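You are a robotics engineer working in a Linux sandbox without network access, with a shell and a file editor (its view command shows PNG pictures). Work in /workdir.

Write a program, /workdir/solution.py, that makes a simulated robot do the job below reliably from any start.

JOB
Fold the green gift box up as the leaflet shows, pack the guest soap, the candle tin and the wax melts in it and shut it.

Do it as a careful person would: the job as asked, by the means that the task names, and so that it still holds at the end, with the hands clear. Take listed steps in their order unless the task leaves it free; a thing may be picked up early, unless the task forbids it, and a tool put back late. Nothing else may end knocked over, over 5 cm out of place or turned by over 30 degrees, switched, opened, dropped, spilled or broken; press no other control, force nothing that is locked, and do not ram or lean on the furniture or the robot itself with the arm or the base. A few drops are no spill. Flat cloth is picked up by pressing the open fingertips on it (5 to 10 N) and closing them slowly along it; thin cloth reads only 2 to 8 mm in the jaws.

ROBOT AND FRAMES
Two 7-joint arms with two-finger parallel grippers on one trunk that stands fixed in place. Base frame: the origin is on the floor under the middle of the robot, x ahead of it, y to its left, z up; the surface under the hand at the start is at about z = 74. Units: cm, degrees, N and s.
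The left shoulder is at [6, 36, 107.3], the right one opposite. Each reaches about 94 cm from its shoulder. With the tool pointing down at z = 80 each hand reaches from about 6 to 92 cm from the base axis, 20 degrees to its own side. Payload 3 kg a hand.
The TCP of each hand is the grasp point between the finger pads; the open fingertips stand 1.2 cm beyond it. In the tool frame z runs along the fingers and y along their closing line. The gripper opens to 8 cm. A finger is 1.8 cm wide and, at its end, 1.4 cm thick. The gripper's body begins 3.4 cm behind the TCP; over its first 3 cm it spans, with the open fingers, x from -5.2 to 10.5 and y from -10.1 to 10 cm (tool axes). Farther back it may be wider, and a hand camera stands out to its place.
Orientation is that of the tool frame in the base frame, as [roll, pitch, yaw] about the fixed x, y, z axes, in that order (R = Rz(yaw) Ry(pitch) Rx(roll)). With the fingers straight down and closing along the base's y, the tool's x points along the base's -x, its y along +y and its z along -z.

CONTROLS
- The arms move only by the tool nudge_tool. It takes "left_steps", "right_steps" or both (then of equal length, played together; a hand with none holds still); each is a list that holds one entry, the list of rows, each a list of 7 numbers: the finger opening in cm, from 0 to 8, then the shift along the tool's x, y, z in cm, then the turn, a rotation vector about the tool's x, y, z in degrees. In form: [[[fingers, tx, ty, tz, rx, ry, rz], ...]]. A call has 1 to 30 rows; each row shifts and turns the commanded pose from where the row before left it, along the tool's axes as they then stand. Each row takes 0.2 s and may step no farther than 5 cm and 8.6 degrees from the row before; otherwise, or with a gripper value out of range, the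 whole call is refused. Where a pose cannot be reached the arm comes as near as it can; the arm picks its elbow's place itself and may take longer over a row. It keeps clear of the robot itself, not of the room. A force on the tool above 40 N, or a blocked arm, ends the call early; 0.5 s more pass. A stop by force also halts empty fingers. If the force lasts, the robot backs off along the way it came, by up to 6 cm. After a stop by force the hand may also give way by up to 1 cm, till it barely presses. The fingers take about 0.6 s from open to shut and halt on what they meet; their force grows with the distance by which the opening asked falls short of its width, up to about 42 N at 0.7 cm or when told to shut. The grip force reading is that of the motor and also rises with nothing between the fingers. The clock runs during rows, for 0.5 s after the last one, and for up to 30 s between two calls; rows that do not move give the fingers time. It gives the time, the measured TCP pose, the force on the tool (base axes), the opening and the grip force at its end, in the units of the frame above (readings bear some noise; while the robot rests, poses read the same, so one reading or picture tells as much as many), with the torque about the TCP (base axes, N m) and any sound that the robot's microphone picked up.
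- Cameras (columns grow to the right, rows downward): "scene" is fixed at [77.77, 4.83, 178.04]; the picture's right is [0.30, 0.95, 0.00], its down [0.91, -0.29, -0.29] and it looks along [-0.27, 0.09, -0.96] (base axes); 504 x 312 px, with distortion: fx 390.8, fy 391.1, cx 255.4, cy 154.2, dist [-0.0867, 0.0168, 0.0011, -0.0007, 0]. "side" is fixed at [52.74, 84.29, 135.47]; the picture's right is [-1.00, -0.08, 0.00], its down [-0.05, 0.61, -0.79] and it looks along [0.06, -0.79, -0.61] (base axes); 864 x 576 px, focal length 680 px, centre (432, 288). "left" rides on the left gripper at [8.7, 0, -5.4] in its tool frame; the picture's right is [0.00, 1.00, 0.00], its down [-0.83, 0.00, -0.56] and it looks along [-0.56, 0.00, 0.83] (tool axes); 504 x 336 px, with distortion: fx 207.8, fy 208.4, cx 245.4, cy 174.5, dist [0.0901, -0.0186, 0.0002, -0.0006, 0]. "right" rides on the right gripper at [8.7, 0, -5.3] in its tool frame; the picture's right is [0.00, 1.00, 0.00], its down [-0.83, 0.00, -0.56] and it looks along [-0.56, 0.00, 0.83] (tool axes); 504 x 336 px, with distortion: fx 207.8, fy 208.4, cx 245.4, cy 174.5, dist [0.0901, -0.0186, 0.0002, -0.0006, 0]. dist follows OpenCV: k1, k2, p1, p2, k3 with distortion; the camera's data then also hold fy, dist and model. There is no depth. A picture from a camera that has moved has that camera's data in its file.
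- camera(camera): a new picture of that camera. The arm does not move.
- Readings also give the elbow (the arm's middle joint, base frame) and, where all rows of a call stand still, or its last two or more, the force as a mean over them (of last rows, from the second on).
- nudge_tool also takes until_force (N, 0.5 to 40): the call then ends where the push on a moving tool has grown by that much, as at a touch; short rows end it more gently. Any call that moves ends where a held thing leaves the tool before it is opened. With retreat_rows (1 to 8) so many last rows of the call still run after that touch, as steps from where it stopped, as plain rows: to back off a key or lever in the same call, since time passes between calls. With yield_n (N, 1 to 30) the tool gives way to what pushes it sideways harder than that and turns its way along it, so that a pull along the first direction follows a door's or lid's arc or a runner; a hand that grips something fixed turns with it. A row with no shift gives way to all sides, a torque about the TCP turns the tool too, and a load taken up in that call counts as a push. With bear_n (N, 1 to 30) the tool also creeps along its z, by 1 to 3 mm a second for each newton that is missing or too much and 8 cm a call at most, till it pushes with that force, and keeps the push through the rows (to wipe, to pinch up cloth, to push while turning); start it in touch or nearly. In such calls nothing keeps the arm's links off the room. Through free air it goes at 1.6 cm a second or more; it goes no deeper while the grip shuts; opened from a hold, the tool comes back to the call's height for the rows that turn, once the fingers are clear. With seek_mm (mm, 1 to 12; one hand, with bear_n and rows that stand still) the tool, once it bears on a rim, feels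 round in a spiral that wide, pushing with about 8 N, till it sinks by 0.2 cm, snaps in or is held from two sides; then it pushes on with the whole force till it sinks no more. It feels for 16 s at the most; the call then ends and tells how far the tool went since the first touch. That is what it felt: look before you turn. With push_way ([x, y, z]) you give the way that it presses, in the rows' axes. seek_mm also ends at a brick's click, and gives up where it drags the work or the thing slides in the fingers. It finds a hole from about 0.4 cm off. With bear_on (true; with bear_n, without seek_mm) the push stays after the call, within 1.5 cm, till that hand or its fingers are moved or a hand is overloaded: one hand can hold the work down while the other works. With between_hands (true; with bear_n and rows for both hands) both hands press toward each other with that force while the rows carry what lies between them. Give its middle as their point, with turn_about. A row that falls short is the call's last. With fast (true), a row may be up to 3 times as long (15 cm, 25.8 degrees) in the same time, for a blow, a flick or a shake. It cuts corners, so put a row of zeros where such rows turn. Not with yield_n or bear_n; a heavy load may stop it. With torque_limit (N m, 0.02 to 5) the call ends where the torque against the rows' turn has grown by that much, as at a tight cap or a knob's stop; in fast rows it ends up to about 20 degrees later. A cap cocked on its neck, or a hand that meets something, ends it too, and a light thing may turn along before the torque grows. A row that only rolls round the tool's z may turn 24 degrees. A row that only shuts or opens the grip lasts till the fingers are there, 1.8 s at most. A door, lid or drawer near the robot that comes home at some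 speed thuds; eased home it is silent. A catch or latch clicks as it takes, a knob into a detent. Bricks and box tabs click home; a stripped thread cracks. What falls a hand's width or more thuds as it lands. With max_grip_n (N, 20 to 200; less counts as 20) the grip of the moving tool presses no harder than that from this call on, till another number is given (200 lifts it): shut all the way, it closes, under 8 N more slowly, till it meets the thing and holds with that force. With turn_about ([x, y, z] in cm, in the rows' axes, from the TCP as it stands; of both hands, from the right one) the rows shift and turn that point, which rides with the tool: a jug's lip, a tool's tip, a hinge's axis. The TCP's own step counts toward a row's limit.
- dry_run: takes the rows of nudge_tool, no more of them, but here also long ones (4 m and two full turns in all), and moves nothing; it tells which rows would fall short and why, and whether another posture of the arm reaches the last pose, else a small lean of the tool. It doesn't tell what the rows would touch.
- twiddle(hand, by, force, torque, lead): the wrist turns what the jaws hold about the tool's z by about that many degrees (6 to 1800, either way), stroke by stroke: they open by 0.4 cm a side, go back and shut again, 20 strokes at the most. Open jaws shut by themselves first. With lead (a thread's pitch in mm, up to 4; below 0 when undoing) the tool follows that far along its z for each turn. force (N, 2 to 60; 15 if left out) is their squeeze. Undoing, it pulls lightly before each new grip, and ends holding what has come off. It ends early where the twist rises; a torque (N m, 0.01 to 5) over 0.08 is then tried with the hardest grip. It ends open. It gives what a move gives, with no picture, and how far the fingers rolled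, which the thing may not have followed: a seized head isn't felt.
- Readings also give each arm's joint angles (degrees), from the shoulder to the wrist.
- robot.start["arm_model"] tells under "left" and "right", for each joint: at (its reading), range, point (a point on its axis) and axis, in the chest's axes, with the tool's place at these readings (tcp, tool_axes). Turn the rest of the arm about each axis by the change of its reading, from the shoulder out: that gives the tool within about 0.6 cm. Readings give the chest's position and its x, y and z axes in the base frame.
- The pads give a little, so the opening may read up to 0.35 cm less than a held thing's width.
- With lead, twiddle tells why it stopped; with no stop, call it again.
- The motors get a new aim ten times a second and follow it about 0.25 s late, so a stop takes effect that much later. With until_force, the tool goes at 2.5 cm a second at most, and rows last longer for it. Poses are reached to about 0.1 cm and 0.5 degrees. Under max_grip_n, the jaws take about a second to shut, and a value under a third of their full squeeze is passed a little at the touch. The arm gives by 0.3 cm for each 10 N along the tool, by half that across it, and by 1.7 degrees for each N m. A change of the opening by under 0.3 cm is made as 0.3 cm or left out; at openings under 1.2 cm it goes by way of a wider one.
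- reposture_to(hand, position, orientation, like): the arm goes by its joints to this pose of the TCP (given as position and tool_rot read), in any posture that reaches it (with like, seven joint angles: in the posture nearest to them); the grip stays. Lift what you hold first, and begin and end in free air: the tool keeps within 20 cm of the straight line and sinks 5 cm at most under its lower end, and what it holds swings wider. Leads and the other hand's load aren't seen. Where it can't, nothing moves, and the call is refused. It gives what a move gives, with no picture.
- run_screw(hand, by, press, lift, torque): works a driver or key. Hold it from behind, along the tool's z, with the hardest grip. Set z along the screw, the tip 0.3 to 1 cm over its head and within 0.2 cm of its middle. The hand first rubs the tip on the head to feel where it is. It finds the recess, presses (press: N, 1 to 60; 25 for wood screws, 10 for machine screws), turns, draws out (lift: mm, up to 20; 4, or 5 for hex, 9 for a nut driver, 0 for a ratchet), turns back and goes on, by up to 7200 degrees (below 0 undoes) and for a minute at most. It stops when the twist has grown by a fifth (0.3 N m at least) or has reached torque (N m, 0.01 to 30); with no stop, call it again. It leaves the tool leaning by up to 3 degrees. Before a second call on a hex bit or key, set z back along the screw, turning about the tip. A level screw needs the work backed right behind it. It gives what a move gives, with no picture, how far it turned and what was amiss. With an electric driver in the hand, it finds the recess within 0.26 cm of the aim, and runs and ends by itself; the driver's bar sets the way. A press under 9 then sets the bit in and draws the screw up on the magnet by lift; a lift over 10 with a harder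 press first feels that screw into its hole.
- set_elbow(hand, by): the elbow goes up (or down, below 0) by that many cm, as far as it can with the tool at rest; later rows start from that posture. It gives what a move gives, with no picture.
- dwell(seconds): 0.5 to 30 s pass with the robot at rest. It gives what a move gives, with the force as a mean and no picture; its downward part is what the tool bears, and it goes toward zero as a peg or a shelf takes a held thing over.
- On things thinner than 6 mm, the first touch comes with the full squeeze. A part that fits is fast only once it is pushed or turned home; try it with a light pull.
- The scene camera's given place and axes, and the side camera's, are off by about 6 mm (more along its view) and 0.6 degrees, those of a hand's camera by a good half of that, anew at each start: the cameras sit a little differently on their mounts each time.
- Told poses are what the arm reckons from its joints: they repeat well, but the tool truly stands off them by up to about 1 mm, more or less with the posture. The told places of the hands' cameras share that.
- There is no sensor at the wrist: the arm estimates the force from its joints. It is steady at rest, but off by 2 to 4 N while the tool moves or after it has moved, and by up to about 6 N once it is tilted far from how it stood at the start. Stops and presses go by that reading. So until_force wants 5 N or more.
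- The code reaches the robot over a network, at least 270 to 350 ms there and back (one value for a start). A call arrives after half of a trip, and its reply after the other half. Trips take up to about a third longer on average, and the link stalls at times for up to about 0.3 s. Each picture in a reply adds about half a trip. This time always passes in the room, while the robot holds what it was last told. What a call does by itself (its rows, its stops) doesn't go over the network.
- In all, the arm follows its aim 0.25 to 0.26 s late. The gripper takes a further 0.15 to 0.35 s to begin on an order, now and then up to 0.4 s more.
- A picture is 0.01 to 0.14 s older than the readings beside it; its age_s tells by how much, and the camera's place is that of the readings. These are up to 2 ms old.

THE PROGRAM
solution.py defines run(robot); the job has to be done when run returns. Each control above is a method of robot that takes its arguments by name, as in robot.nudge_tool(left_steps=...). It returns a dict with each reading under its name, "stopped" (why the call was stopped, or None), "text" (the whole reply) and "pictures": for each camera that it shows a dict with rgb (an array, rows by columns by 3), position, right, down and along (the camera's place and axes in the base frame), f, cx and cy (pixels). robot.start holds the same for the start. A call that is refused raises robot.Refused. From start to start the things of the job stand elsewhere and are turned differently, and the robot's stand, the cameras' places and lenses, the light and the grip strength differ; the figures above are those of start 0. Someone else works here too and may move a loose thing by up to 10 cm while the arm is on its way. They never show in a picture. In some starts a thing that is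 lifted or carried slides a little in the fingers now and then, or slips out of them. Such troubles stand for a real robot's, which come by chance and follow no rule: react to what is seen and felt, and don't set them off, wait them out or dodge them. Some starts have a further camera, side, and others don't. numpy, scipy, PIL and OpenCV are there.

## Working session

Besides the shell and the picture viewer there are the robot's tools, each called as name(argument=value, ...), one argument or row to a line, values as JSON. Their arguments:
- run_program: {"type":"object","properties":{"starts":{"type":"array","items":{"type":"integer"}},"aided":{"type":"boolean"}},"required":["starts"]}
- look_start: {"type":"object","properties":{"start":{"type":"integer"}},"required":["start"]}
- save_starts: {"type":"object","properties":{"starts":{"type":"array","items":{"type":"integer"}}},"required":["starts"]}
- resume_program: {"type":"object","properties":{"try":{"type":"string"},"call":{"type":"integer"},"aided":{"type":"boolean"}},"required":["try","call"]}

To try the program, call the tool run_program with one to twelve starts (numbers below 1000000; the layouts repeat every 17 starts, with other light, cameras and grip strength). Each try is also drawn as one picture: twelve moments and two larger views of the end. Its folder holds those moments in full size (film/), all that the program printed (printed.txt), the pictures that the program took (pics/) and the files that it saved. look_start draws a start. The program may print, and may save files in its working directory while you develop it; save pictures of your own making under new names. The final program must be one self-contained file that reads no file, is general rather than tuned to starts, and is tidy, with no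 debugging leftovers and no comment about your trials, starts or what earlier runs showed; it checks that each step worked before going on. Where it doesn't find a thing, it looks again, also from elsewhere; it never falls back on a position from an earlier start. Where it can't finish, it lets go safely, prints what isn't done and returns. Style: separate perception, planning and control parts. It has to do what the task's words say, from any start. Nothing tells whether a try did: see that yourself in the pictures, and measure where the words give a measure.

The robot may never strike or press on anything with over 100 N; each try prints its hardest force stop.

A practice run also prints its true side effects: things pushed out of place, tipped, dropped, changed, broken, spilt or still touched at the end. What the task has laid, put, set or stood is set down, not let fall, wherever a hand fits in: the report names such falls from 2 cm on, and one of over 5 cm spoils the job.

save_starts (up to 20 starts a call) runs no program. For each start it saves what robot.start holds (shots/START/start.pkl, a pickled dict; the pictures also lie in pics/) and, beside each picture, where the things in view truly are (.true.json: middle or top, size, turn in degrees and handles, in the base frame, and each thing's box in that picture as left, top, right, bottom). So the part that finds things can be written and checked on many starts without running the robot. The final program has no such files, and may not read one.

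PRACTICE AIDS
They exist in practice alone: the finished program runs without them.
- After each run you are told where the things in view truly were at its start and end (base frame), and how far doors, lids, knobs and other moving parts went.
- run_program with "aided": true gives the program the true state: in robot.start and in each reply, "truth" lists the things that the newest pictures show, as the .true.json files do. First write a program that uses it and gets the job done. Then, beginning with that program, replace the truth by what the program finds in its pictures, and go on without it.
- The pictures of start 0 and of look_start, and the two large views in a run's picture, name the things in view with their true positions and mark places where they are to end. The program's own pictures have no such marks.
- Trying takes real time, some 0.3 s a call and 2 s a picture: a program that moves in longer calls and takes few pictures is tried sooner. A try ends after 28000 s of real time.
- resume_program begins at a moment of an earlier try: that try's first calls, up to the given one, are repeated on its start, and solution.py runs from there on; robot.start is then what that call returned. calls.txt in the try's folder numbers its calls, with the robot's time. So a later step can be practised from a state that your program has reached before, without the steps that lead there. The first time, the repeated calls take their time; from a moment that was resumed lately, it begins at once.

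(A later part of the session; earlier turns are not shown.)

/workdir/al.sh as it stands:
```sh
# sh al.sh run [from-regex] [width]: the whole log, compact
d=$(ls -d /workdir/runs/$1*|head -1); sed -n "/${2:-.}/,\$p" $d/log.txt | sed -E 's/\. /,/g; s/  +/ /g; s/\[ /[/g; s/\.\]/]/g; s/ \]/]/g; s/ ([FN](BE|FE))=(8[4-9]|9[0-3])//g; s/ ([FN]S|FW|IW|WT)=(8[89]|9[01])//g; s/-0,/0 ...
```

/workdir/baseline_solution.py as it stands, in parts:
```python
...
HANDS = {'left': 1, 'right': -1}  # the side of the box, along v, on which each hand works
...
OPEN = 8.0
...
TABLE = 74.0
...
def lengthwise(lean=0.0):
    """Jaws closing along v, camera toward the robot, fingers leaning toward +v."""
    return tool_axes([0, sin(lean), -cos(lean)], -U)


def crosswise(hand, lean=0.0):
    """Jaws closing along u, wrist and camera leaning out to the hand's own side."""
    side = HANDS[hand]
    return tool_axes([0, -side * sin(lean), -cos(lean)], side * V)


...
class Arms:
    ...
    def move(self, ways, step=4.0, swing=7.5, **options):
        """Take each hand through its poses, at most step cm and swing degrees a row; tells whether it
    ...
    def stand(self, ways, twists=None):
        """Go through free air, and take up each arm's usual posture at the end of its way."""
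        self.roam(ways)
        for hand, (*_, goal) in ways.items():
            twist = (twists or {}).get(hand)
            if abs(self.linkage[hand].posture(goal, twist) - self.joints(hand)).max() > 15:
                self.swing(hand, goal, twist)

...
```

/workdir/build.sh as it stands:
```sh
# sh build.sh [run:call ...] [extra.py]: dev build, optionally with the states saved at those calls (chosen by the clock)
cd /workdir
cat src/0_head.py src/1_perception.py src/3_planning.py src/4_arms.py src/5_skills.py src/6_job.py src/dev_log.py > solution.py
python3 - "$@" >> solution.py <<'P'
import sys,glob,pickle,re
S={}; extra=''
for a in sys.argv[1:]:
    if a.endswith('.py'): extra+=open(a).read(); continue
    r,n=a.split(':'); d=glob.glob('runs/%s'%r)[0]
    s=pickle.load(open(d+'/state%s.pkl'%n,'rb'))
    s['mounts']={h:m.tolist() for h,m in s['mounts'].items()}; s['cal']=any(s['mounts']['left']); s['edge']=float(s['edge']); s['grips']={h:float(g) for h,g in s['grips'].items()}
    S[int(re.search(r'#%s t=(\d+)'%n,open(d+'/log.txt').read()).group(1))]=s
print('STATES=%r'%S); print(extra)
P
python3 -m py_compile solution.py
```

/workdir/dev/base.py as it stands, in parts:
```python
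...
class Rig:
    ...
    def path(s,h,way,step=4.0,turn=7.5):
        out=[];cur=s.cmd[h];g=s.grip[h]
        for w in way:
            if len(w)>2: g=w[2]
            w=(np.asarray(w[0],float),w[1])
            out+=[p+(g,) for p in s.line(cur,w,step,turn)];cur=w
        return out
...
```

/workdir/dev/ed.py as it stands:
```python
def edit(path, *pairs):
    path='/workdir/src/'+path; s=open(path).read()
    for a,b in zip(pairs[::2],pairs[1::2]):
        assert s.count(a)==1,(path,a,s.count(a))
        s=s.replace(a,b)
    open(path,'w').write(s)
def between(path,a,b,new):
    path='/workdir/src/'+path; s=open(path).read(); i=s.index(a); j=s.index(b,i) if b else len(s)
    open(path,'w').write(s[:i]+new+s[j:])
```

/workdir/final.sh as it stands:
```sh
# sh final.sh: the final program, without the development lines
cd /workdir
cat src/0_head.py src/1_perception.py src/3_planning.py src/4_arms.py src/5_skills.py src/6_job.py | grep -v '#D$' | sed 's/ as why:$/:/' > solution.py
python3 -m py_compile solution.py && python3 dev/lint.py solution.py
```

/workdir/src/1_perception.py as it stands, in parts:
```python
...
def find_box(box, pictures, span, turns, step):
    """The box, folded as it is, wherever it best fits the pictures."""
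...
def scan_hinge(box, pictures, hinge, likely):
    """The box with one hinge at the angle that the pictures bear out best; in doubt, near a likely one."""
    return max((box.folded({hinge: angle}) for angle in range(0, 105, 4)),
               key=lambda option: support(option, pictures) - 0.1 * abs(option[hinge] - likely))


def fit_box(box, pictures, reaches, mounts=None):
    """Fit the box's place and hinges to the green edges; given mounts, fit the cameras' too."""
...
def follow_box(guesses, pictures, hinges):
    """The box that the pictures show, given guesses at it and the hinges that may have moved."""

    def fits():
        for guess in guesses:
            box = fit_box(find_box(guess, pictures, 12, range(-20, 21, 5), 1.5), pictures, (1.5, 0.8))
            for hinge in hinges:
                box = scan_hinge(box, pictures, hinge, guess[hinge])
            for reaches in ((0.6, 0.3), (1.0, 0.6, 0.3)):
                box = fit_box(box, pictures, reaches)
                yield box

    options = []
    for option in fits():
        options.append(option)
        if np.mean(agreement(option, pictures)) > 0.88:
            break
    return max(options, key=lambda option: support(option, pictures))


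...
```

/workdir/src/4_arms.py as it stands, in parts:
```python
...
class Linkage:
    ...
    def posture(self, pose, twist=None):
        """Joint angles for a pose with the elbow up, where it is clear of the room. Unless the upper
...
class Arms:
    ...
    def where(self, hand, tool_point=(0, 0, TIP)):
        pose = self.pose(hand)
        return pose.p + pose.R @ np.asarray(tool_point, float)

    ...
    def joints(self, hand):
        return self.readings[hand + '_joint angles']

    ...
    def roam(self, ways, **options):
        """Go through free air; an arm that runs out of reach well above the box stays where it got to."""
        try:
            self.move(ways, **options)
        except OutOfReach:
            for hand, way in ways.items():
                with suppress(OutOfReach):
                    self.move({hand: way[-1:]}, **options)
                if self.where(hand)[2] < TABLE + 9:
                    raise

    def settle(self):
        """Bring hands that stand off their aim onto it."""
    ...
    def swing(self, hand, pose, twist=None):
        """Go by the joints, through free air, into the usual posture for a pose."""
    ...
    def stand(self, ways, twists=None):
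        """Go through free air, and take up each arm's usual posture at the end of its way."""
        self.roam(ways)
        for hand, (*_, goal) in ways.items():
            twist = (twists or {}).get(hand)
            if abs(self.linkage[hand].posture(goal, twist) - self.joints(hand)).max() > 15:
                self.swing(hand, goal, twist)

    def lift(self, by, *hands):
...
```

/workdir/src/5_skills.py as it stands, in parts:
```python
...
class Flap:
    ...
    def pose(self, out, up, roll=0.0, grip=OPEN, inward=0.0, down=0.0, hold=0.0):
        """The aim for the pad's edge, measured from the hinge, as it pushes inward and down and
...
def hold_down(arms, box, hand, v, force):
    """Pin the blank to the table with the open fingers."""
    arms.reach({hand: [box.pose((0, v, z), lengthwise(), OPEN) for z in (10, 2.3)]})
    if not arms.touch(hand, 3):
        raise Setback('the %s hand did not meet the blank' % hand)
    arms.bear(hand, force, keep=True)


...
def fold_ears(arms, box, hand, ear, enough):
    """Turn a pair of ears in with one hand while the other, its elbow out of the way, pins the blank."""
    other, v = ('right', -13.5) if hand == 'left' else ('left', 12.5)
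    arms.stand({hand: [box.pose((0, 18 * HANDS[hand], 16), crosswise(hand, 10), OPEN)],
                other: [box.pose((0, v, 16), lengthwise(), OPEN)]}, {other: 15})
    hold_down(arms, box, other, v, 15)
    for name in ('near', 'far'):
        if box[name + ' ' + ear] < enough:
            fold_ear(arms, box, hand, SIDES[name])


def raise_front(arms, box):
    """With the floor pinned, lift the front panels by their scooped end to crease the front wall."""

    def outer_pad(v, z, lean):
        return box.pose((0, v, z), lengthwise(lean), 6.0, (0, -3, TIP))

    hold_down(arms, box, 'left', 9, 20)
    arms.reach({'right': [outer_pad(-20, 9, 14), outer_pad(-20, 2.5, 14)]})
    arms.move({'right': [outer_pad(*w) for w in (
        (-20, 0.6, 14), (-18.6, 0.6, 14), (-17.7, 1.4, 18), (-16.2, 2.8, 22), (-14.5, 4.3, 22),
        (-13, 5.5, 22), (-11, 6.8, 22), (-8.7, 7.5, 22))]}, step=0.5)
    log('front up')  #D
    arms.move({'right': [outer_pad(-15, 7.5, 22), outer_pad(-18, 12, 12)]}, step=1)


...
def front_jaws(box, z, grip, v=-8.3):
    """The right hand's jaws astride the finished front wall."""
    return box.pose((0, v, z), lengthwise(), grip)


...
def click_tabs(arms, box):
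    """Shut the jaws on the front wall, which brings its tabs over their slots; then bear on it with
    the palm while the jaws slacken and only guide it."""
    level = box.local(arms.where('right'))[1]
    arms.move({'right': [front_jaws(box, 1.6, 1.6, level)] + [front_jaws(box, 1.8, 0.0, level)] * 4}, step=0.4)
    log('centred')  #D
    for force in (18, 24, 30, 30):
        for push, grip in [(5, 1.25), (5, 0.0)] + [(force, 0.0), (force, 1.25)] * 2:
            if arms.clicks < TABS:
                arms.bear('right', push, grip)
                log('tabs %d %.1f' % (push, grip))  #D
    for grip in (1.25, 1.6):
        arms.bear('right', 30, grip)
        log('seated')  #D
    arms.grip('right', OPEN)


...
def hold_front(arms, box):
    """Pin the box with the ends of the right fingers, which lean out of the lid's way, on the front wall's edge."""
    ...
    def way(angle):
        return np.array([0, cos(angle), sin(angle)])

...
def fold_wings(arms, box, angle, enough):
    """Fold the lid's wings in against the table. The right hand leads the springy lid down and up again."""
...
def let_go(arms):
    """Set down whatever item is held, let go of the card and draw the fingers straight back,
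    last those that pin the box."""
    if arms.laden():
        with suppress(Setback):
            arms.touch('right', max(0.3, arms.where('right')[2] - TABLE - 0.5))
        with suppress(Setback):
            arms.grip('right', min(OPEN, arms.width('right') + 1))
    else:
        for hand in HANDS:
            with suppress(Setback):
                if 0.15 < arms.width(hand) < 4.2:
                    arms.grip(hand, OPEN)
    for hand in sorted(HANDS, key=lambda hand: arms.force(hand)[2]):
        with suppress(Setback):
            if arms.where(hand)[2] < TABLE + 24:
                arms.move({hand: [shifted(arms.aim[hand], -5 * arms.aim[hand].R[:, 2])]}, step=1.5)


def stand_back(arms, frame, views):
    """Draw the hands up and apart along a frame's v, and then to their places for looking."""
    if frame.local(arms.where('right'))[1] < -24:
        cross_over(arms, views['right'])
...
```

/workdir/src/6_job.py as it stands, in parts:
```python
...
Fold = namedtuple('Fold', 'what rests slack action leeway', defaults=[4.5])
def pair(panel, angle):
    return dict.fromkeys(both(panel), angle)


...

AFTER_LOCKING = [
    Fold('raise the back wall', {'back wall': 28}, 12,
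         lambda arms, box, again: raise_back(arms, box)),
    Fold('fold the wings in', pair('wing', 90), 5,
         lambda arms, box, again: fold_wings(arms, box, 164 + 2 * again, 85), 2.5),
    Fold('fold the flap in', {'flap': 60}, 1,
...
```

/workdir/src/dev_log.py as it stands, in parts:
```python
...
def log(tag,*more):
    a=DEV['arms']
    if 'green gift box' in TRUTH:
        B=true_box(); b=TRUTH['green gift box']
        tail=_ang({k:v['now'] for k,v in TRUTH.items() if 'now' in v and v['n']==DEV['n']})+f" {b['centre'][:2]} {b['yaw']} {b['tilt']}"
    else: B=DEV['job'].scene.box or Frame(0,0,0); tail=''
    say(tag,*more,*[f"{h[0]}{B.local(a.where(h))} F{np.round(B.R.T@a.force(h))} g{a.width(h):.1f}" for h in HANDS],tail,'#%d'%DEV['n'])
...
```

```bash
cd /workdir && python3 - <<'P'
import sys; sys.path.insert(0,'dev')
from ed import *
between('1_perception.py','    def fits():','    options = []','''    def starts():
        for guess in guesses:
            yield guess
            yield find_box(guess, pictures, 12, range(-20, 21, 5), 1.5)

    def fits():
        for start in starts():
            box = fit_box(start, pictures, (1.5, 0.8))
            for hinge in hinges:
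                box = scan_hinge(box, pictures, hinge, start[hinge])
            for reaches in ((0.6, 0.3), (1.0, 0.6, 0.3)):
                box = fit_box(box, pictures, reaches)
                yield box

''')
edit('5_skills.py',
'''    other, v = ('right', -13.5) if hand == 'left' else ('left', 12.5)
    arms.stand({hand: [box.pose((0, 18 * HANDS[hand], 16), crosswise(hand, 10), OPEN)],
                other: [box.pose((0, v, 16), lengthwise(), OPEN)]}, {other: 15})
    hold_down(arms, box, other, v, 15)
''','''    other, v = ('right', -13.5) if hand == 'left' else ('left', 12.5)
    arms.stand({hand: [box.pose((0, 18 * HANDS[hand], 16), crosswise(hand, 10), OPEN)],
                other: [box.pose((0, v, 16), lengthwise(), OPEN)]}, {other: 15})
    if box.locked:
        hold_front(arms, box)
    else:
        hold_down(arms, box, other, v, 15)
''',
'''    """With the floor pinned, lift the front panels by their scooped end to crease the front wall."""
''','''    """With the floor pinned, lift the front panels by their scooped end to crease the front wall. The finger
    keeps them nearly straight, for an inner wall that is bent far now takes all of the roll-over later."""
''',
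'''        (-20, 0.6, 14), (-18.6, 0.6, 14), (-17.7, 1.4, 18), (-16.2, 2.8, 22), (-14.5, 4.3, 22),
        (-13, 5.5, 22), (-11, 6.8, 22), (-8.7, 7.5, 22))]}, step=0.5)
    log('front up')  #D
    arms.move({'right': [outer_pad(-15, 7.5, 22), outer_pad(-18, 12, 12)]}, step=1)
''','''        (-20, 0.6, 14), (-18.6, 0.6, 14), (-18.2, 1.9, 20), (-17.3, 3.4, 28), (-15.8, 4.7, 34),
        (-13.6, 5.7, 34), (-11.3, 6.6, 30), (-8.7, 7.2, 24))]}, step=0.5)
    log('front up')  #D
    arms.move({'right': [outer_pad(-15, 7.5, 22), outer_pad(-18, 12, 12)]}, step=1)
''',
'''    log('centred')  #D
    for force in (18, 24, 30, 30):
        for push, grip in [(5, 1.25), (5, 0.0)] + [(force, 0.0), (force, 1.25)] * 2:
''','''    log('centred')  #D
    arms.grip('right', 1.25)
    arms.move({'right': [front_jaws(box, 0.7, 1.25, level)]}, step=0.12, until_force=8)
    log('palm')  #D
    for force in (18, 24, 30, 30):
        for push, grip in [(5, 1.25), (5, 0.0)] + [(force, 0.0), (force, 1.25)] * 2:
''')
edit('6_job.py',
'''AFTER_LOCKING = [
''','''AFTER_LOCKING = [
    Fold('turn the back ears out of the way of the back wall', pair('back ear', 88), 3.5,
         lambda arms, box, again: fold_ears(arms, box, 'left', 'back ear', 88)),
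''',
'''pair('wing', 90), 5,
         lambda arms, box, again: fold_wings(arms, box, 164 + 2 * again, 85), 2.5)''','''pair('wing', 90), 6,
         lambda arms, box, again: fold_wings(arms, box, 164 + 2 * again, 84), 2.5)''')
P
sh final.sh; sh build.sh 113_start1:290; grep -n '^== crease the front' runs/113_start1/log.txt runs/113_start7/log.txt runs/097_start14/log.txt
```

```text
undefined: []
unused: ['run']
long lines: [] lines 1865
runs/113_start1/log.txt:79:== crease the front wall 0 #185 t=369
runs/113_start7/log.txt:84:== crease the front wall 0 #198 t=401
runs/097_start14/log.txt:94:== crease the front wall 0 #213 t=440
```

resume_program(
  try="113_start1",
  call=290,
  aided=true,
)

```text
start 1: the program ran to its end; ended at 620 s after 10 calls; force stops 0; side effects: none; picture: runs/115_start1/film.png
truly, at the start (base frame, cm): green gift box middle [57.3, 4.2, 74.1], turned -13.0 degrees; guest soap middle [42.4, -15.7, 75.1], turned 46.0 degrees; green gift box inside top [57.3, 4.3, 74.3], turned -13.0 degrees; candle tin middle [71.3, -14.5, 75.1], turned -150.0 degrees; wax melts middle [74.8, -27.8, 75.0], turned -30.0 degrees; green gift box back wall middle [59.9, 15.0, 74.1], turned to -0.0 degrees (shut 90.0, open 0.0); green gift box left back ear middle [49.5, 17.4, 74.1], turned to 0.0 degrees (shut 90.0, open 0.0); green gift box inner wall middle [53.4, -12.2, 74.1], turned to 0.0 degrees (shut 90.0, open 0.0); green gift box lid middle [62.3, 25.4, 74.1], turned to 0.0 degrees (shut 90.0, open 0.0); green gift box left side middle [46.9, 6.6, 74.1], turned to 0.0 degrees (shut 90.0, open 0.0); green gift box left lid wing middle [53.0, 27.9, 74.1], turned to 0.0 degrees (shut 90.0, open 0.0); green gift box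 wall top middle [54.1, -9.5, 74.1], turned to -0.0 degrees (shut 90.0, open 0.0); green gift box right back ear middle [70.2, 12.5, 74.1], turned to 0.0 degrees (shut 90.0, open 0.0); green gift box front wall middle [54.7, -6.7, 74.1], turned to -0.0 degrees (shut 90.0, open 0.0); green gift box right lid wing middle [71.8, 23.5, 74.1], turned to 0.0 degrees (shut 90.0, open 0.0); green gift box left front ear middle [44.3, -4.3, 74.1], turned to -0.0 degrees (shut 90.0, open 0.0)
truly, at the end (base frame, cm): green gift box middle [52.0, 5.4, 74.2], turned -3.0 degrees; guest soap middle [42.3, -23.9, 75.1], turned 47.0 degrees; green gift box inside top [52.0, 5.6, 74.3], turned -3.0 degrees; candle tin middle [71.3, -14.5, 75.1], turned -150.0 degrees; wax melts middle [74.8, -27.8, 75.0], turned -30.0 degrees; green gift box wall top middle [51.5, -2.9, 79.2], turned to 87.1 degrees (shut 90.0, open 0.0); green gift box front wall middle [51.5, -3.2, 76.7], turned to 89.4 degrees (shut 90.0, open 0.0); green gift box inner wall middle [51.6, -2.5, 76.7], turned to 92.0 degrees (shut 90.0, open 0.0); green gift box left front ear middle [46.3, -2.6, 76.7], turned to 89.6 degrees (shut 90.0, open 0.0); green gift box right front ear middle [56.8, -3.2, 76.7], turned to 89.6 degrees (shut 90.0, open 0.0); green gift box lid middle [53.3, 27.2, 74.1], turned to 0.0 degrees (shut 90.0, open 0.0); green gift box right back ear middle [57.9, 13.9, 76.7], turned to 79.6 degrees (shut 90.0, open 0.0); green gift box left back ear middle [47.1, 14.3, 76.7], turned to 85.0 degrees (shut 90.0, open 0.0); green gift box right lid wing middle [62.8, 27.0, 74.7], turned to 16.7 degrees (shut 90.0, open 0.0); green gift box left lid wing middle [43.7, 28.1, 74.7], turned to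 16.7 degrees (shut 90.0, open 0.0); green gift box back wall middle [52.7, 16.6, 74.1], turned to -0.0 degrees (shut 90.0, open 0.0)
truly, parts that move: green gift box back wall turns from 90 (shut) to 0 (open) degrees: -0 at the start, -0 to -0 on the way, -0 at the end; green gift box left back ear turns from 90 (shut) to 0 (open) degrees: 0 at the start, 0 to 85 on the way, 85 at the end; green gift box inner wall turns from 90 (shut) to 0 (open) degrees: 0 at the start, 0 to 92 on the way, 92 at the end; green gift box lid turns from 90 (shut) to 0 (open) degrees: 0 at the start, 0 to 0 on the way, 0 at the end; green gift box left side turns from 90 (shut) to 0 (open) degrees: 0 at the start, 0 to 89.2 on the way, 89.2 at the end; green gift box left lid wing turns from 90 (shut) to 0 (open) degrees: 0 at the start, 0 to 16.7 on the way, 16.7 at the end; green gift box wall top turns from 90 (shut) to 0 (open) degrees: -0 at the start, -0 to 87.1 on the way, 87.1 at the end; green gift box right back ear turns from 90 (shut) to 0 (open) degrees: 0 at the start, 0 to 79.6 on the way, 79.6 at the end
Setback: stopped in row 14 (right hand): the arm was blocked; the commanded pose is now the measured one
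Setback: stopped in row 2 (right hand): the arm was blocked; the commanded pose is now the measured one
Stopped: stopped in row 2 (right hand): the arm was blocked; the commanded pose is now the measured one. Not done: fold the box, pack the guest soap, pack the candle tin, pack the wax melts, shut the box.
```

```bash
cd /workdir && sh al.sh 115 . 220; cat runs/115_start1/q.txt
```

```text
== turn the back ears out of the way of the back wall 0 #0 t=598
STOP stopped in row 14 (right hand): the arm was blocked; the commanded pose is now the measured one #3
ELBOW [23.3, -41.7, 134.3] #3
SETBACK stopped in row 14 (right hand): the arm was blocked; the commanded pose is now the measured one l[0.1 17.7 16.0] F[-2,-1, 1] g8.0 r[-0.2 -12.4 16.0] F[-1, 0, 1] g8.0 FBE=80 Fw=17 IW=92 Nw=17 WT=87 [52.0, 5.4] -3.
STOP stopped in row 2 (right hand): the arm was blocked; the commanded pose is now the measured one #6
SETBACK stopped in row 2 (right hand): the arm was blocked; the commanded pose is now the measured one l[0.1 18.7 21.1] F[0,0, 0] g8.0 r[-0.4 -15.4 20.2] F[-1, 1, 2] g8.0 FBE=80 Fw=17 IW=92 Nw=17 WT=87 [52.0, 5.4] -3.0 0
STOP stopped in row 2 (right hand): the arm was blocked (forearm on something outside); the commanded pose is now the measured one #8
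STOP stopped in row 2 (right hand): the arm was blocked; the commanded pose is now the measured one #9
STOPPED stopped in row 2 (right hand): the arm was blocked; the commanded pose is now the measured one l[0.1 19.9 25.9] F[-1,-2, 1] g8.0 r[-0.6 -15.5 22.9] F[0, 0, 1] g8.0 FBE=80 Fw=17 IW=92 WT=87 [52.0, 5.4] -3.0 0 #9
STOP stopped in row 3 (right hand): the arm was blocked (forearm on something outside); the commanded pose is now the measured one #10
END t=620 real=15 l[0.1 19.9 25.9] F[-1,-2, 0] g8.0 r[-0.6 -16.1 24.1] F[0,0,2] g8.0 FBE=80 Fw=17 IW=92 Nw=17 WT=87 [52.0, 5.4] -3.0 0 #10
1 nudge_tool [21, 4, -7, 140, 19, 34, -95] e[16, 33, 138] p[53, 23, 91] [56, 12, -24, 130, 8, 39, 29] e[17, -26, 137] p[51, -8, 91]
2 reposture_to [21, 4, -7, 140, 19, 34, -95] e[16, 33, 138] p[53, 23, 91] [17, 11, 14, 131, -5, 39, 38] e[19, -30, 137] p[51, -8, 91]
3 nudge_tool [21, 4, -7, 140, 19, 34, -95] e[16, 33, 138] p[53, 23, 91] [-44, 27, 72, 142, 32, 13, -94] e[23, -42, 134] p[51, -8, 91]
4 nudge_tool [20, -2, -8, 139, 15, 42, -92] e[13, 35, 139] p[53, 24, 96] [-44, 27, 72, 142, 32, 13, -94] e[23, -42, 134] p[51, -8, 91]
5 nudge_tool [20, -2, -8, 139, 15, 42, -92] e[13, 35, 139] p[53, 24, 96] [-63, 21, 88, 144, 34, 21, -95] e[19, -42, 137] p[51, -11, 95]
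6 nudge_tool [20, -2, -8, 139, 15, 42, -92] e[13, 35, 139] p[53, 24, 96] [-64, 21, 89, 144, 34, 21, -95] e[18, -42, 137] p[51, -11, 95]
7 nudge_tool [19, -7, -8, 137, 12, 49, -90] e[10, 36, 140] p[53, 25, 101] [-64, 21, 89, 144, 34, 21, -95] e[18, -42, 137] p[51, -11, 95]
8 nudge_tool [19, -7, -8, 137, 12, 49, -90] e[10, 36, 140] p[53, 25, 101] [-65, 20, 90, 144, 34, 21, -95] e[18, -42, 137] p[51, -11, 95]
9 nudge_tool [18, -7, -8, 137, 12, 49, -91] e[10, 36, 140] p[53, 26, 101] [-76, 17, 101, 143, 37, 26, -95] e[16, -41, 138] p[51, -11, 98]
10 nudge_tool [18, -7, -8, 137, 12, 49, -91] e[10, 36, 140] p[53, 26, 101] [-82, 18, 107, 144, 34, 27, -93] e[15, -42, 138] p[50, -11, 99]
```

View /workdir/runs/115_start1/film/11_620s.png

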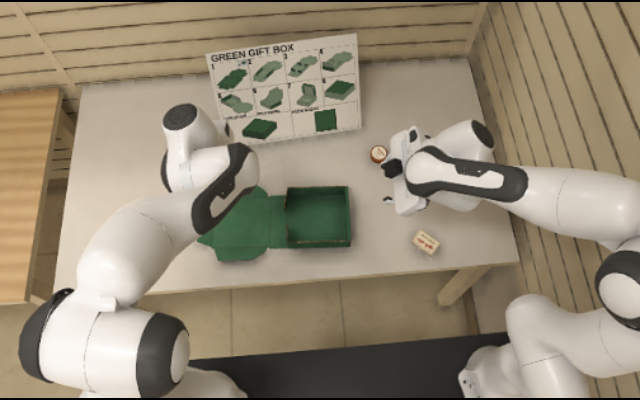

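```bash
cd /workdir && python3 - <<'P'
import sys; sys.path.insert(0,'dev')
from ed import *
edit('5_skills.py',
'''    other, v = ('right', -13.5) if hand == 'left' else ('left', 12.5)
    arms.stand({hand: [box.pose((0, 18 * HANDS[hand], 16), crosswise(hand, 10), OPEN)],
                other: [box.pose((0, v, 16), lengthwise(), OPEN)]}, {other: 15})
    if box.locked:
        hold_front(arms, box)
    else:
        hold_down(arms, box, other, v, 15)
''','''    ready = {hand: [box.pose((0, 18 * HANDS[hand], 16), crosswise(hand, 10), OPEN)]}
    if box.locked:
        arms.stand(ready)
        hold_front(arms, box)
    else:
        other, v = ('right', -13.5) if hand == 'left' else ('left', 12.5)
        arms.stand({**ready, other: [box.pose((0, v, 16), lengthwise(), OPEN)]}, {other: 15})
        hold_down(arms, box, other, v, 15)
''',
'''    last those that pin the box."""''','''    last those that pin the box. An arm that has strayed, up in free air, takes up its posture again."""''',
'''-5 * arms.aim[hand].R[:, 2])]}, step=1.5)
''','''-5 * arms.aim[hand].R[:, 2])]}, step=1.5)
    for hand in HANDS:
        with suppress(Setback):
            if arms.where(hand)[2] > TABLE + 14:
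                arms.keep_posture(hand, arms.aim[hand], within=45)
''')
edit('4_arms.py',
'''        for hand, (*_, goal) in ways.items():
            twist = (twists or {}).get(hand)
            if abs(self.linkage[hand].posture(goal, twist) - self.joints(hand)).max() > 15:
                self.swing(hand, goal, twist)
''','''        for hand, way in ways.items():
            self.keep_posture(hand, way[-1], (twists or {}).get(hand))

    def keep_posture(self, hand, pose, twist=None, within=15):
        if abs(self.linkage[hand].posture(pose, twist) - self.joints(hand)).max() > within:
            self.swing(hand, pose, twist)
''')
P
cat > dev/x_block.py <<'P'
_fe=fold_ears; ONCE=[1]
def fold_ears(arms, box, *a):
    if ONCE and ONCE.pop(): arms.stand({'right': [box.pose((0, -13.5, 16), lengthwise(), OPEN)]}, {'right': 15})
    _fe(arms, box, *a)
P
sh final.sh; sh build.sh 113_start1:290 dev/x_block.py
```

```text
undefined: []
unused: ['run']
long lines: [] lines 1872
```

resume_program(
  try="113_start1",
  call=290,
  aided=true,
)

```text
start 1: the program ran to its end; ended at 1122 s after 214 calls; force stops 1, the hardest at 40 N; side effects: none; picture: runs/116_start1/film.png
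truly, at the start (base frame, cm): green gift box middle [57.3, 4.2, 74.1], turned -13.0 degrees; guest soap middle [42.4, -15.7, 75.1], turned 46.0 degrees; green gift box inside top [57.3, 4.3, 74.3], turned -13.0 degrees; candle tin middle [71.3, -14.5, 75.1], turned -150.0 degrees; wax melts middle [74.8, -27.8, 75.0], turned -30.0 degrees; green gift box back wall middle [59.9, 15.0, 74.1], turned to -0.0 degrees (shut 90.0, open 0.0); green gift box left back ear middle [49.5, 17.4, 74.1], turned to 0.0 degrees (shut 90.0, open 0.0); green gift box inner wall middle [53.4, -12.2, 74.1], turned to 0.0 degrees (shut 90.0, open 0.0); green gift box lid middle [62.3, 25.4, 74.1], turned to 0.0 degrees (shut 90.0, open 0.0); green gift box left side middle [46.9, 6.6, 74.1], turned to 0.0 degrees (shut 90.0, open 0.0); green gift box left lid wing middle [53.0, 27.9, 74.1], turned to 0.0 degrees (shut 90.0, open 0.0); green gift box wall top middle [54.1, -9.5, 74.1], turned to -0.0 degrees (shut 90.0, open 0.0); green gift box right back ear middle [70.2, 12.5, 74.1], turned to 0.0 degrees (shut 90.0, open 0.0); green gift box front wall middle [54.7, -6.7, 74.1], turned to -0.0 degrees (shut 90.0, open 0.0); green gift box right lid wing middle [71.8, 23.5, 74.1], turned to 0.0 degrees (shut 90.0, open 0.0); green gift box left front ear middle [44.3, -4.3, 74.1], turned to -0.0 degrees (shut 90.0, open 0.0)
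truly, at the end (base frame, cm): green gift box middle [52.7, 5.1, 74.1], turned -2.0 degrees; guest soap middle [55.2, 8.2, 75.4], turned 88.0 degrees; green gift box inside top [52.7, 5.2, 74.3], turned -2.0 degrees; candle tin middle [49.0, 7.7, 75.4], turned 133.0 degrees; wax melts middle [52.6, 1.2, 75.3], turned -93.0 degrees; green gift box wall top middle [52.4, -3.3, 79.2], turned to 86.4 degrees (shut 90.0, open 0.0); green gift box lid flap middle [52.4, -2.4, 77.0], turned to 87.0 degrees (shut 90.0, open 0.0); green gift box front wall middle [52.3, -3.6, 76.7], turned to 89.4 degrees (shut 90.0, open 0.0); green gift box inner wall middle [52.4, -2.9, 76.7], turned to 92.8 degrees (shut 90.0, open 0.0); green gift box lid middle [52.7, 5.8, 79.1], turned to 92.7 degrees (shut 90.0, open 0.0); green gift box right lid wing middle [60.3, 5.2, 77.2], turned to 91.0 degrees (shut 90.0, open 0.0); green gift box right side middle [60.8, 4.8, 76.7], turned to 89.3 degrees (shut 90.0, open 0.0); green gift box left lid wing middle [45.0, 5.7, 77.2], turned to 90.5 degrees (shut 90.0, open 0.0); green gift box left side middle [44.5, 5.4, 76.7], turned to 89.7 degrees (shut 90.0, open 0.0); green gift box right back ear middle [58.3, 13.2, 76.7], turned to 90.4 degrees (shut 90.0, open 0.0); green gift box back wall middle [53.0, 13.8, 76.7], turned to 87.6 degrees (shut 90.0, open 0.0)
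truly, parts that move: green gift box back wall turns from 90 (shut) to 0 (open) degrees: -0 at the start, -0.1 to 90.6 on the way, 87.6 at the end; green gift box left back ear turns from 90 (shut) to 0 (open) degrees: 0 at the start, 0 to 167.2 on the way, 90.5 at the end; green gift box inner wall turns from 90 (shut) to 0 (open) degrees: 0 at the start, 0 to 92.8 on the way, 92.8 at the end; green gift box lid turns from 90 (shut) to 0 (open) degrees: 0 at the start, -1.4 to 92.7 on the way, 92.7 at the end; green gift box left side turns from 90 (shut) to 0 (open) degrees: 0 at the start, 0 to 89.9 on the way, 89.7 at the end; green gift box left lid wing turns from 90 (shut) to 0 (open) degrees: 0 at the start, 0 to 163.1 on the way, 90.5 at the end; green gift box wall top turns from 90 (shut) to 0 (open) degrees: -0 at the start, -0 to 87.1 on the way, 86.4 at the end; green gift box right back ear turns from 90 (shut) to 0 (open) degrees: 0 at the start, 0 to 168.4 on the way, 90.4 at the end
Setback: stopped in row 14 (right hand): the arm was blocked (forearm on something outside); the commanded pose is now the measured one
Setback: stopped in row 3 (right hand): the force on the tool passed its limit at 40 N (the readings are from after the stop); the commanded pose is now the measured one
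The box is folded, packed and shut.
```

```bash
cd /workdir && sh al.sh 116 . 190 | sed -E 's/ (Fw|Nw|IW|WT)=[0-9]+//g' | grep -v ^ITEMS | head -42; sed -n 3,30p runs/116_start1/q.txt | cut -c1-150
```

```text
== turn the back ears out of the way of the back wall 0 #0 t=598
STOP stopped in row 14 (right hand): the arm was blocked (forearm on something outside); the commanded pose is now the measured one #4
ELBOW [23.2, -41.8, 134.4] #4
SETBACK stopped in row 14 (right hand): the arm was blocked (forearm on something outside); the commanded po l[0.1 17.8 15.9] F[1,-1, 1] g8.0 r[-0.0 -13.1 15.7] F[-1, 0, 1] g8.0 FBE=80
STOP stopped in row 4 (right hand): the arm was blocked; the commanded pose is now the measured one #6
SEEN 0.9 [52.0 5.3] -3.0 LOCKED FBE=81 F=19 err [0.0 -0.0] 0.0 #12
== turn the back ears out of the way of the back wall 1 #12 t=626
front held l[0.1 17.8 16.1] F[1,-2,-0] g8.0 r[0.1 -8.5 5.3] F[-3,-2,19] g8.0 FBE=80 [52.0, 5.4] -3.0 0 #18
ear squeezed l[-7.6 4.9 3.6] F[-3,-2, 0] g1.2 r[0.1 -8.6 5.3] F[-2,-2,19] g8.0 FBE=80 NBE=167 [52.0, 5.5] -3.0 0 #21
ear squeezed l[7.9 4.9 3.5] F[-1,-2, 0] g1.2 r[0.1 -8.6 5.2] F[-3,-1,20] g8.0 FBE=168 NBE=95 [52.0, 5.5] -3.0 0 #27
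OFF right [0.0 0.0 -0.8] [32, 3, -4, 136, 62, 37,-109] #30
SEEN 0.9 [52.1 5.3] -2.9 LOCKED FBE=96 F=19 NBE=96 err [0.1 -0.1] 0.1 #34
== raise the back wall 0 #34 t=680
front held l[5.0 21.8 23.0] F[0,-2,-1] g8.0 r[0.1 -8.4 5.4] F[-5, 1,20] g8.0 FBE=94 NBE=95 [52.1, 5.5] -3.0 0 #39
flap tipped l[1.9 28.3 3.2] F[1,0,2] g5.4 r[0.2 -8.4 5.4] F[-4,-4,20] g8.0 F=77 [52.1, 5.2] -3.0 0 #42
flap between l[1.7 29.8 0.8] F[1,-1, 2] g1.4 r[0.1 -8.4 5.4] F[-4,-4,20] g8.0 F=70 [52.2, 5.2] -3.0 0 #43
flap pinched l[1.7 30.1 0.7] F[-2, 0, 2] g0.3 r[0.1 -8.3 5.4] F[-2,-2,19] g8.0 F=76 [52.2, 5.3] -3.0 0 #44
led (50, 35) 0.3 l[1.8 22.3 17.1] F[0,-1, 1] g0.3 r[0.1 -8.4 5.4] F[-2,-2,19] g8.0 F=32 L=14 [52.2, 5.4] -3.0 1 #45
led (92, -4) 0.3 l[1.6 7.9 22.0] F[-3,-2, 2] g0.3 r[0.2 -8.5 5.3] F[0,0,20] g8.0 F=-6 L=10 [52.3, 5.4] -4.0 0 #46
led (30, 22) 0.3 l[1.8 27.4 11.3] F[1,3,2] g0.3 r[0.2 -8.5 5.3] F[0,-1,20] g8.0 F=22 [52.2, 5.5] -3.0 0 #47
lid let go l[1.7 32.5 17.9] F[0,-1,-1] g5.0 r[0.2 -8.6 5.3] F[1,-1,18] g8.0 FBE=94 F=19 NBE=95 [52.2, 5.5] -3.0 0 #48
OFF right [-0.0 0.1 -0.8] [31, 3, -3, 136, 62, 37,-109] #49
SEEN 0.9 [52.3 5.3] -2.9 LOCKED BW=29 FBE=95 F=19 NBE=96 err [0.1 -0.1] 0.1 #53
== fold the wings in 0 #53 t=731
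MOVED green gift box [0.1 0.8 3.5] #58
lid down l[8.0 30.1 24.9] F[0,-1, 2] g8.0 r[-10.0 22.9 0.8] F[-1, 1, 1] g5.4 BW=25 FBE=94 F=19 L=-1 NBE=94 [52.3, 6.3] -3.0 23 #58
over wing l[10.2 25.8 3.3] F[0,-1, 2] g5.4 r[-10.0 22.8 0.8] F[-1, 1, 1] g5.4 BW=25 FBE=94 F=19 L=-1 NBE=94 [52.3, 6.3] -3.0 23 #59
bent l[1.8 25.8 1.5] F[2,0, 2] g5.4 r[-9.0 22.8 0.8] F[-5,0, 0] g5.5 BW=25 FBE=94 F=19 NBE=94 [51.8, 6.3] -4.0 25 #62
short 0.0 l[1.8 25.8 1.5] F[2,0, 2] g5.5 r[-9.0 22.8 0.8] F[-4,0,-0] g5.5 BW=25 FBE=94 F=19 NBE=94 [51.8, 6.3] -4.0 25 #63
bent l[5.1 25.9 1.0] F[1,0, 2] g5.5 r[-1.7 22.9 1.5] F[-1, 0, 5] g5.4 BW=24 FBE=94 F=19 NBE=94 [52.8, 6.1] -2.0 24 #67
short 0.0 l[5.1 25.9 1.0] F[1,0, 2] g5.5 r[-1.7 22.9 1.5] F[-1, 0, 5] g5.4 BW=24 FBE=94 F=19 NBE=94 [52.8, 6.1] -2.0 24 #68
released l[8.0 26.3 3.0] F[-1, 0,-1] g5.4 r[-7.8 23.7 3.0] F[0,1,0] g5.4 BW=24 FBE=94 F=19 L=-1 NBE=94 [52.6, 5.6] -2.0 16 #70
left off l[8.1 26.5 23.3] F[0,-1,-1] g5.4 r[-7.7 23.8 3.0] F[0,1,0] g5.4 BW=24 FBE=94 F=19 L=-1 NBE=94 [52.6, 5.5] -2.0 14 #71
MOVED green gift box [0, -0.2 -2.1] #72
lid up l[8.1 26.7 23.4] F[-1,-2, 1] g5.4 r[-7.8 17.8 14.8] F[-1, 1, 0] g5.4 BW=24 FBE=94 F=19 L=-1 NBE=94 [52.6, 5.3] -2.0 0 #72
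SEEN 0.9 [52.6 5.2] -2.2 LOCKED BW=23 FBE=96 F=19 NBE=96 err [0.0 -0.0] -0.2 #77
== fold the flap in 0 #77 t=797
front held l[5.2 37.0 27,] F[-1,-3,-0] g8.0 r[0.1 -8.4 5.4] F[-4, 0,20] g8.0 BW=24 FBE=94 F=19 L=-1 NBE=94 [52.6, 5.3] -2.0 0 #82
at flap l[2.1 30.1 10.0] F[-1, 0, 1] g8.0 r[0.1 -8.5 5.4] F[-3,-1,21] g8.0 FBE=94 F=19 L=-1 NBE=94 [52.6, 5.3] -2.0 0 #83
flap between l[2.1 30.1 10.0] F[-1, 2, 0] g2.0 r[0.1 -8.5 5.4] F[-2,-1,20] g8.0 FBE=94 F=19 L=-1 NBE=94 [52.6, 5.3] -2.0 0 #84
flap pinched l[2.1 30.1 10.1] F[0, 1, 1] g0.2 r[0.1 -8.5 5.4] F[-2,-1,20] g8.0 FBE=94 F=19 L=-1 NBE=94 [52.6, 5.3] -2.0 0 #85
led (22, 120) 0.2 l[2.1 26.4 9.6] F[1,-4, 0] g0.2 r[0.1 -8.5 5.3] F[-1, 1,20] g8.0 BW=22 FBE=94 F=119 [52.6, 5.4] -2.0 0 #86
3 nudge_tool [21, 4, -7, 140, 19, 35, -95] e[16, 33, 138] p[53, 23, 91] [17, 11, 15, 130, -4, 39, 38] e[19, -30, 137] p[51, -8, 91]
4 nudge_tool [21, 4, -7, 140, 19, 35, -95] e[16, 33, 138] p[53, 23, 91] [-44, 27, 72, 142, 31, 11, -91] e[23, -42, 134] p[51, -8, 91]
5 nudge_tool [20, -2, -8, 139, 15, 42, -92] e[13, 35, 139] p[53, 24, 96] [-44, 26, 72, 142, 31, 11, -91] e[23, -42, 134] p[51, -8, 91]
6 nudge_tool [20, -2, -8, 139, 15, 42, -92] e[13, 35, 139] p[53, 24, 96] [-62, 19, 88, 144, 38, 20, -95] e[18, -42, 137] p[51, -11, 95]
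7 reposture_to [20, -2, -8, 139, 15, 42, -92] e[13, 35, 139] p[53, 24, 96] [21, 2, 4, 141, 64, 33, -112] e[14, -32, 139] p[51, -11, 95]
8 nudge_tool [18, -5, -10, 139, 13, 45, -94] e[12, 36, 139] p[53, 27, 98] [21, -3, 3, 141, 58, 36, -105] e[12, -33, 139] p[51, -11, 98]
9 reposture_to [18, -5, -10, 139, 13, 45, -94] e[12, 36, 139] p[53, 27, 98] [48, 24, -24, 100, 19, 78, 20] e[22, -24, 133] p[57, -7, 98]
10 nudge_tool [16, 15, -8, 110, 4, 75, 4] e[22, 33, 136] p[59, 27, 98] [48, 24, -24, 100, 19, 78, 20] e[22, -24, 133] p[57, -7, 98]
13 nudge_tool [13, 4, 1, 140, 18, 35, -94] e[16, 34, 138] p[53, 23, 91] [48, 24, -24, 100, 19, 78, 20] e[22, -24, 133] p[57, -7, 98]
14 nudge_tool [13, 4, 1, 140, 18, 35, -94] e[16, 34, 138] p[53, 23, 91] [29, 10, -2, 136, 71, 35, -122] e[18, -30, 137] p[51, -9, 90]
15 nudge_tool [13, 4, 1, 140, 18, 35, -94] e[16, 34, 138] p[53, 23, 91] [33, 24, -1, 128, 84, 31, -131] e[23, -25, 133] p[52, -4, 83]
16 nudge_tool [13, 4, 1, 140, 18, 35, -94] e[16, 34, 138] p[53, 23, 91] [33, 26, 0, 127, 86, 30, -134] e[24, -25, 132] p[52, -4, 81]
17 nudge_tool [13, 4, 1, 140, 18, 35, -94] e[16, 34, 138] p[53, 23, 91] [32, 28, 0, 126, 87, 30, -135] e[25, -24, 131] p[52, -4, 80]
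18 nudge_tool [13, 4, 1, 140, 18, 35, -94] e[16, 34, 138] p[53, 23, 91] [32, 28, 0, 126, 88, 30, -136] e[25, -24, 131] p[52, -4, 80]
19 nudge_tool [16, 8, 12, 157, 73, 19, -136] e[17, 31, 138] p[39, 20, 81] [32, 28, 0, 126, 88, 30, -136] e[25, -24, 131] p[52, -4, 80]
20 nudge_tool [21, 21, 13, 142, 68, 15, -126] e[23, 28, 134] p[44, 11, 79] [32, 28, 0, 126, 88, 30, -136] e[25, -24, 131] p[52, -4, 80]
21 nudge_tool [21, 21, 13, 142, 68, 16, -126] e[23, 28, 134] p[45, 11, 79] [32, 28, 0, 126, 88, 30, -136] e[25, -24, 131] p[52, -4, 80]
22 nudge_tool [15, 18, 12, 147, 70, 18, -134] e[22, 30, 135] p[44, 17, 79] [32, 28, 0, 126, 88, 30, -136] e[25, -24, 131] p[52, -4, 80]
23 nudge_tool [17, 6, 9, 151, 56, 23, -120] e[17, 32, 138] p[44, 17, 85] [32, 28, 0, 126, 88, 30, -136] e[25, -24, 131] p[52, -4, 80]
24 nudge_tool [14, 35, 0, 110, 38, 37, -111] e[30, 30, 129] p[66, 18, 82] [32, 28, 0, 126, 88, 30, -136] e[25, -24, 131] p[52, -4, 80]
25 nudge_tool [14, 35, -1, 110, 38, 38, -111] e[30, 30, 128] p[66, 18, 81] [32, 28, 0, 126, 88, 30, -136] e[25, -24, 131] p[52, -4, 80]
26 nudge_tool [20, 35, 4, 116, 43, 28, -108] e[29, 27, 128] p[61, 10, 79] [32, 28, 0, 126, 88, 30, -136] e[25, -24, 131] p[52, -4, 80]
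27 nudge_tool [20, 34, 4, 117, 43, 27, -108] e[29, 27, 129] p[60, 10, 79] [32, 28, 0, 126, 88, 30, -136] e[25, -24, 131] p[52, -4, 80]
28 nudge_tool [14, 34, 3, 118, 42, 30, -114] e[30, 30, 129] p[61, 16, 79] [32, 28, 0, 126, 88, 30, -136] e[25, -24, 131] p[52, -4, 80]
29 nudge_tool [17, 26, 0, 120, 39, 35, -109] e[26, 30, 132] p[61, 16, 85] [32, 28, 0, 126, 88, 30, -136] e[25, -24, 131] p[52, -4, 80]
30 nudge_tool [11, 10, -6, 121, 30, 52, -106] e[19, 34, 137] p[62, 25, 98] [32, 3, -4, 136, 62, 37, -109] e[15, -31, 138] p[52, -7, 97]
31 reposture_to [11, 10, -6, 121, 30, 52, -106] e[19, 34, 137] p[62, 25, 98] [46, 24, -22, 100, 18, 78, 20] e[22, -24, 133] p[57, -7, 98]
32 nudge_tool [23, 15, -15, 110, 6, 76, 3] e[22, 32, 136] p[59, 27, 98] [46, 23, -22, 100, 18, 77, 21] e[22, -24, 133] p[57, -7, 98]
```

```bash
cd /workdir && sh al.sh 116 '== fold the flap' 190 | sed -E 's/ (Fw|Nw|IW|WT|FBE|NBE)=[0-9]+//g' | grep -B6 -A8 'passed its limit' | head -40
```

```text
SEEN 0.9 [52.7 5.3] -2.2 LOCKED BW=28 F=60 err [0.1 -0.0] -0.2 #161
ITEMS g*[2.4 3.2] 92 e0.1/4 c*[-3.8 2.4] 0 e0.1/0 w*[0.1 -3.9] 88 e0.2/1 #161
== shut the lid 0 #161 t=990
front held l[0.1 28.7 6.5] F[-2,-1, 1] g8.0 r[0.0 -8.5 5.3] F[-3,-1,19] g7.9 F=61 L=-1 [52.6, 5.4] -2.0 0 #169
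lid 42 l[-0.0 3.5 11.5] F[-1, 2, 1] g7.1 r[0, -8.5 5.3] F[-3,0,19] g7.9 BW=91 F=61 L=41 [52.7, 5.4] -2.0 0 #171
pivoted l[0.0 7.6 8.4] F[-1,-1, 1] g7.1 r[0.0 -8.5 5.3] F[-3,-1,19] g7.9 BW=91 F=61 L=42 [52.7, 5.4] -2.0 0 #172
STOP stopped in row 3 (right hand): the force on the tool passed its limit at 40 N (the readings are from after the stop); the commanded pose is now the measured one #173
SETBACK stopped in row 3 (right hand): the force on the tool passed its limit at 40 N (the readings are from l[0.0 7.6 8.5] F[-1,-1, 1] g7.1 r[0.0 -8.4 5.4] F[-1,-1, 1] g8.0 BW=91 Fw=
SEEN 0.8 [52.7 5.1] -1.9 LOCKED BW=39 F=52 L=24 err [0.0 -0.2] 0.1 F=-9 L=5 #180
ITEMS g*[2.4 3.2] 92 e0.2/4 c*[-3.8 2.4] 0 e0.3/0 w*[0.1 -3.9] 88 e0.3/1 #180
== shut the lid 1 #180 t=1037
front held l[0.0 28.5 6.5] F[-2,-1, 1] g8.0 r[0.1 -8.6 5.3] F[-3,-1,20] g7.9 F=61 L=19 [52.7, 5.4] -2.0 0 #189
lid 42 l[0.0 3.2 11.4] F[-1, 0, 2] g7.1 r[0.1 -8.6 5.3] F[-3,-1,20] g7.9 BW=91 F=61 L=43 [52.7, 5.4] -2.0 0 #191
pivoted l[0.1 7.4 8.3] F[-1,-1, 1] g7.1 r[0.1 -8.6 5.3] F[-3,-1,20] g7.9 BW=91 L=43 [52.7, 5.4] -2.0 0 #192
OFF right [-0.0 0, -0.8] [26, 20, -2, 133, 77, 35,-133] #193
hold off l[0.1 7.4 8.3] F[1,-1, 1] g7.1 r[0.0 -15.5 9.6] F[0, 1, 0] g8.0 BW=91 L=43 [52.7, 5.4] -2.0 0 #194
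```

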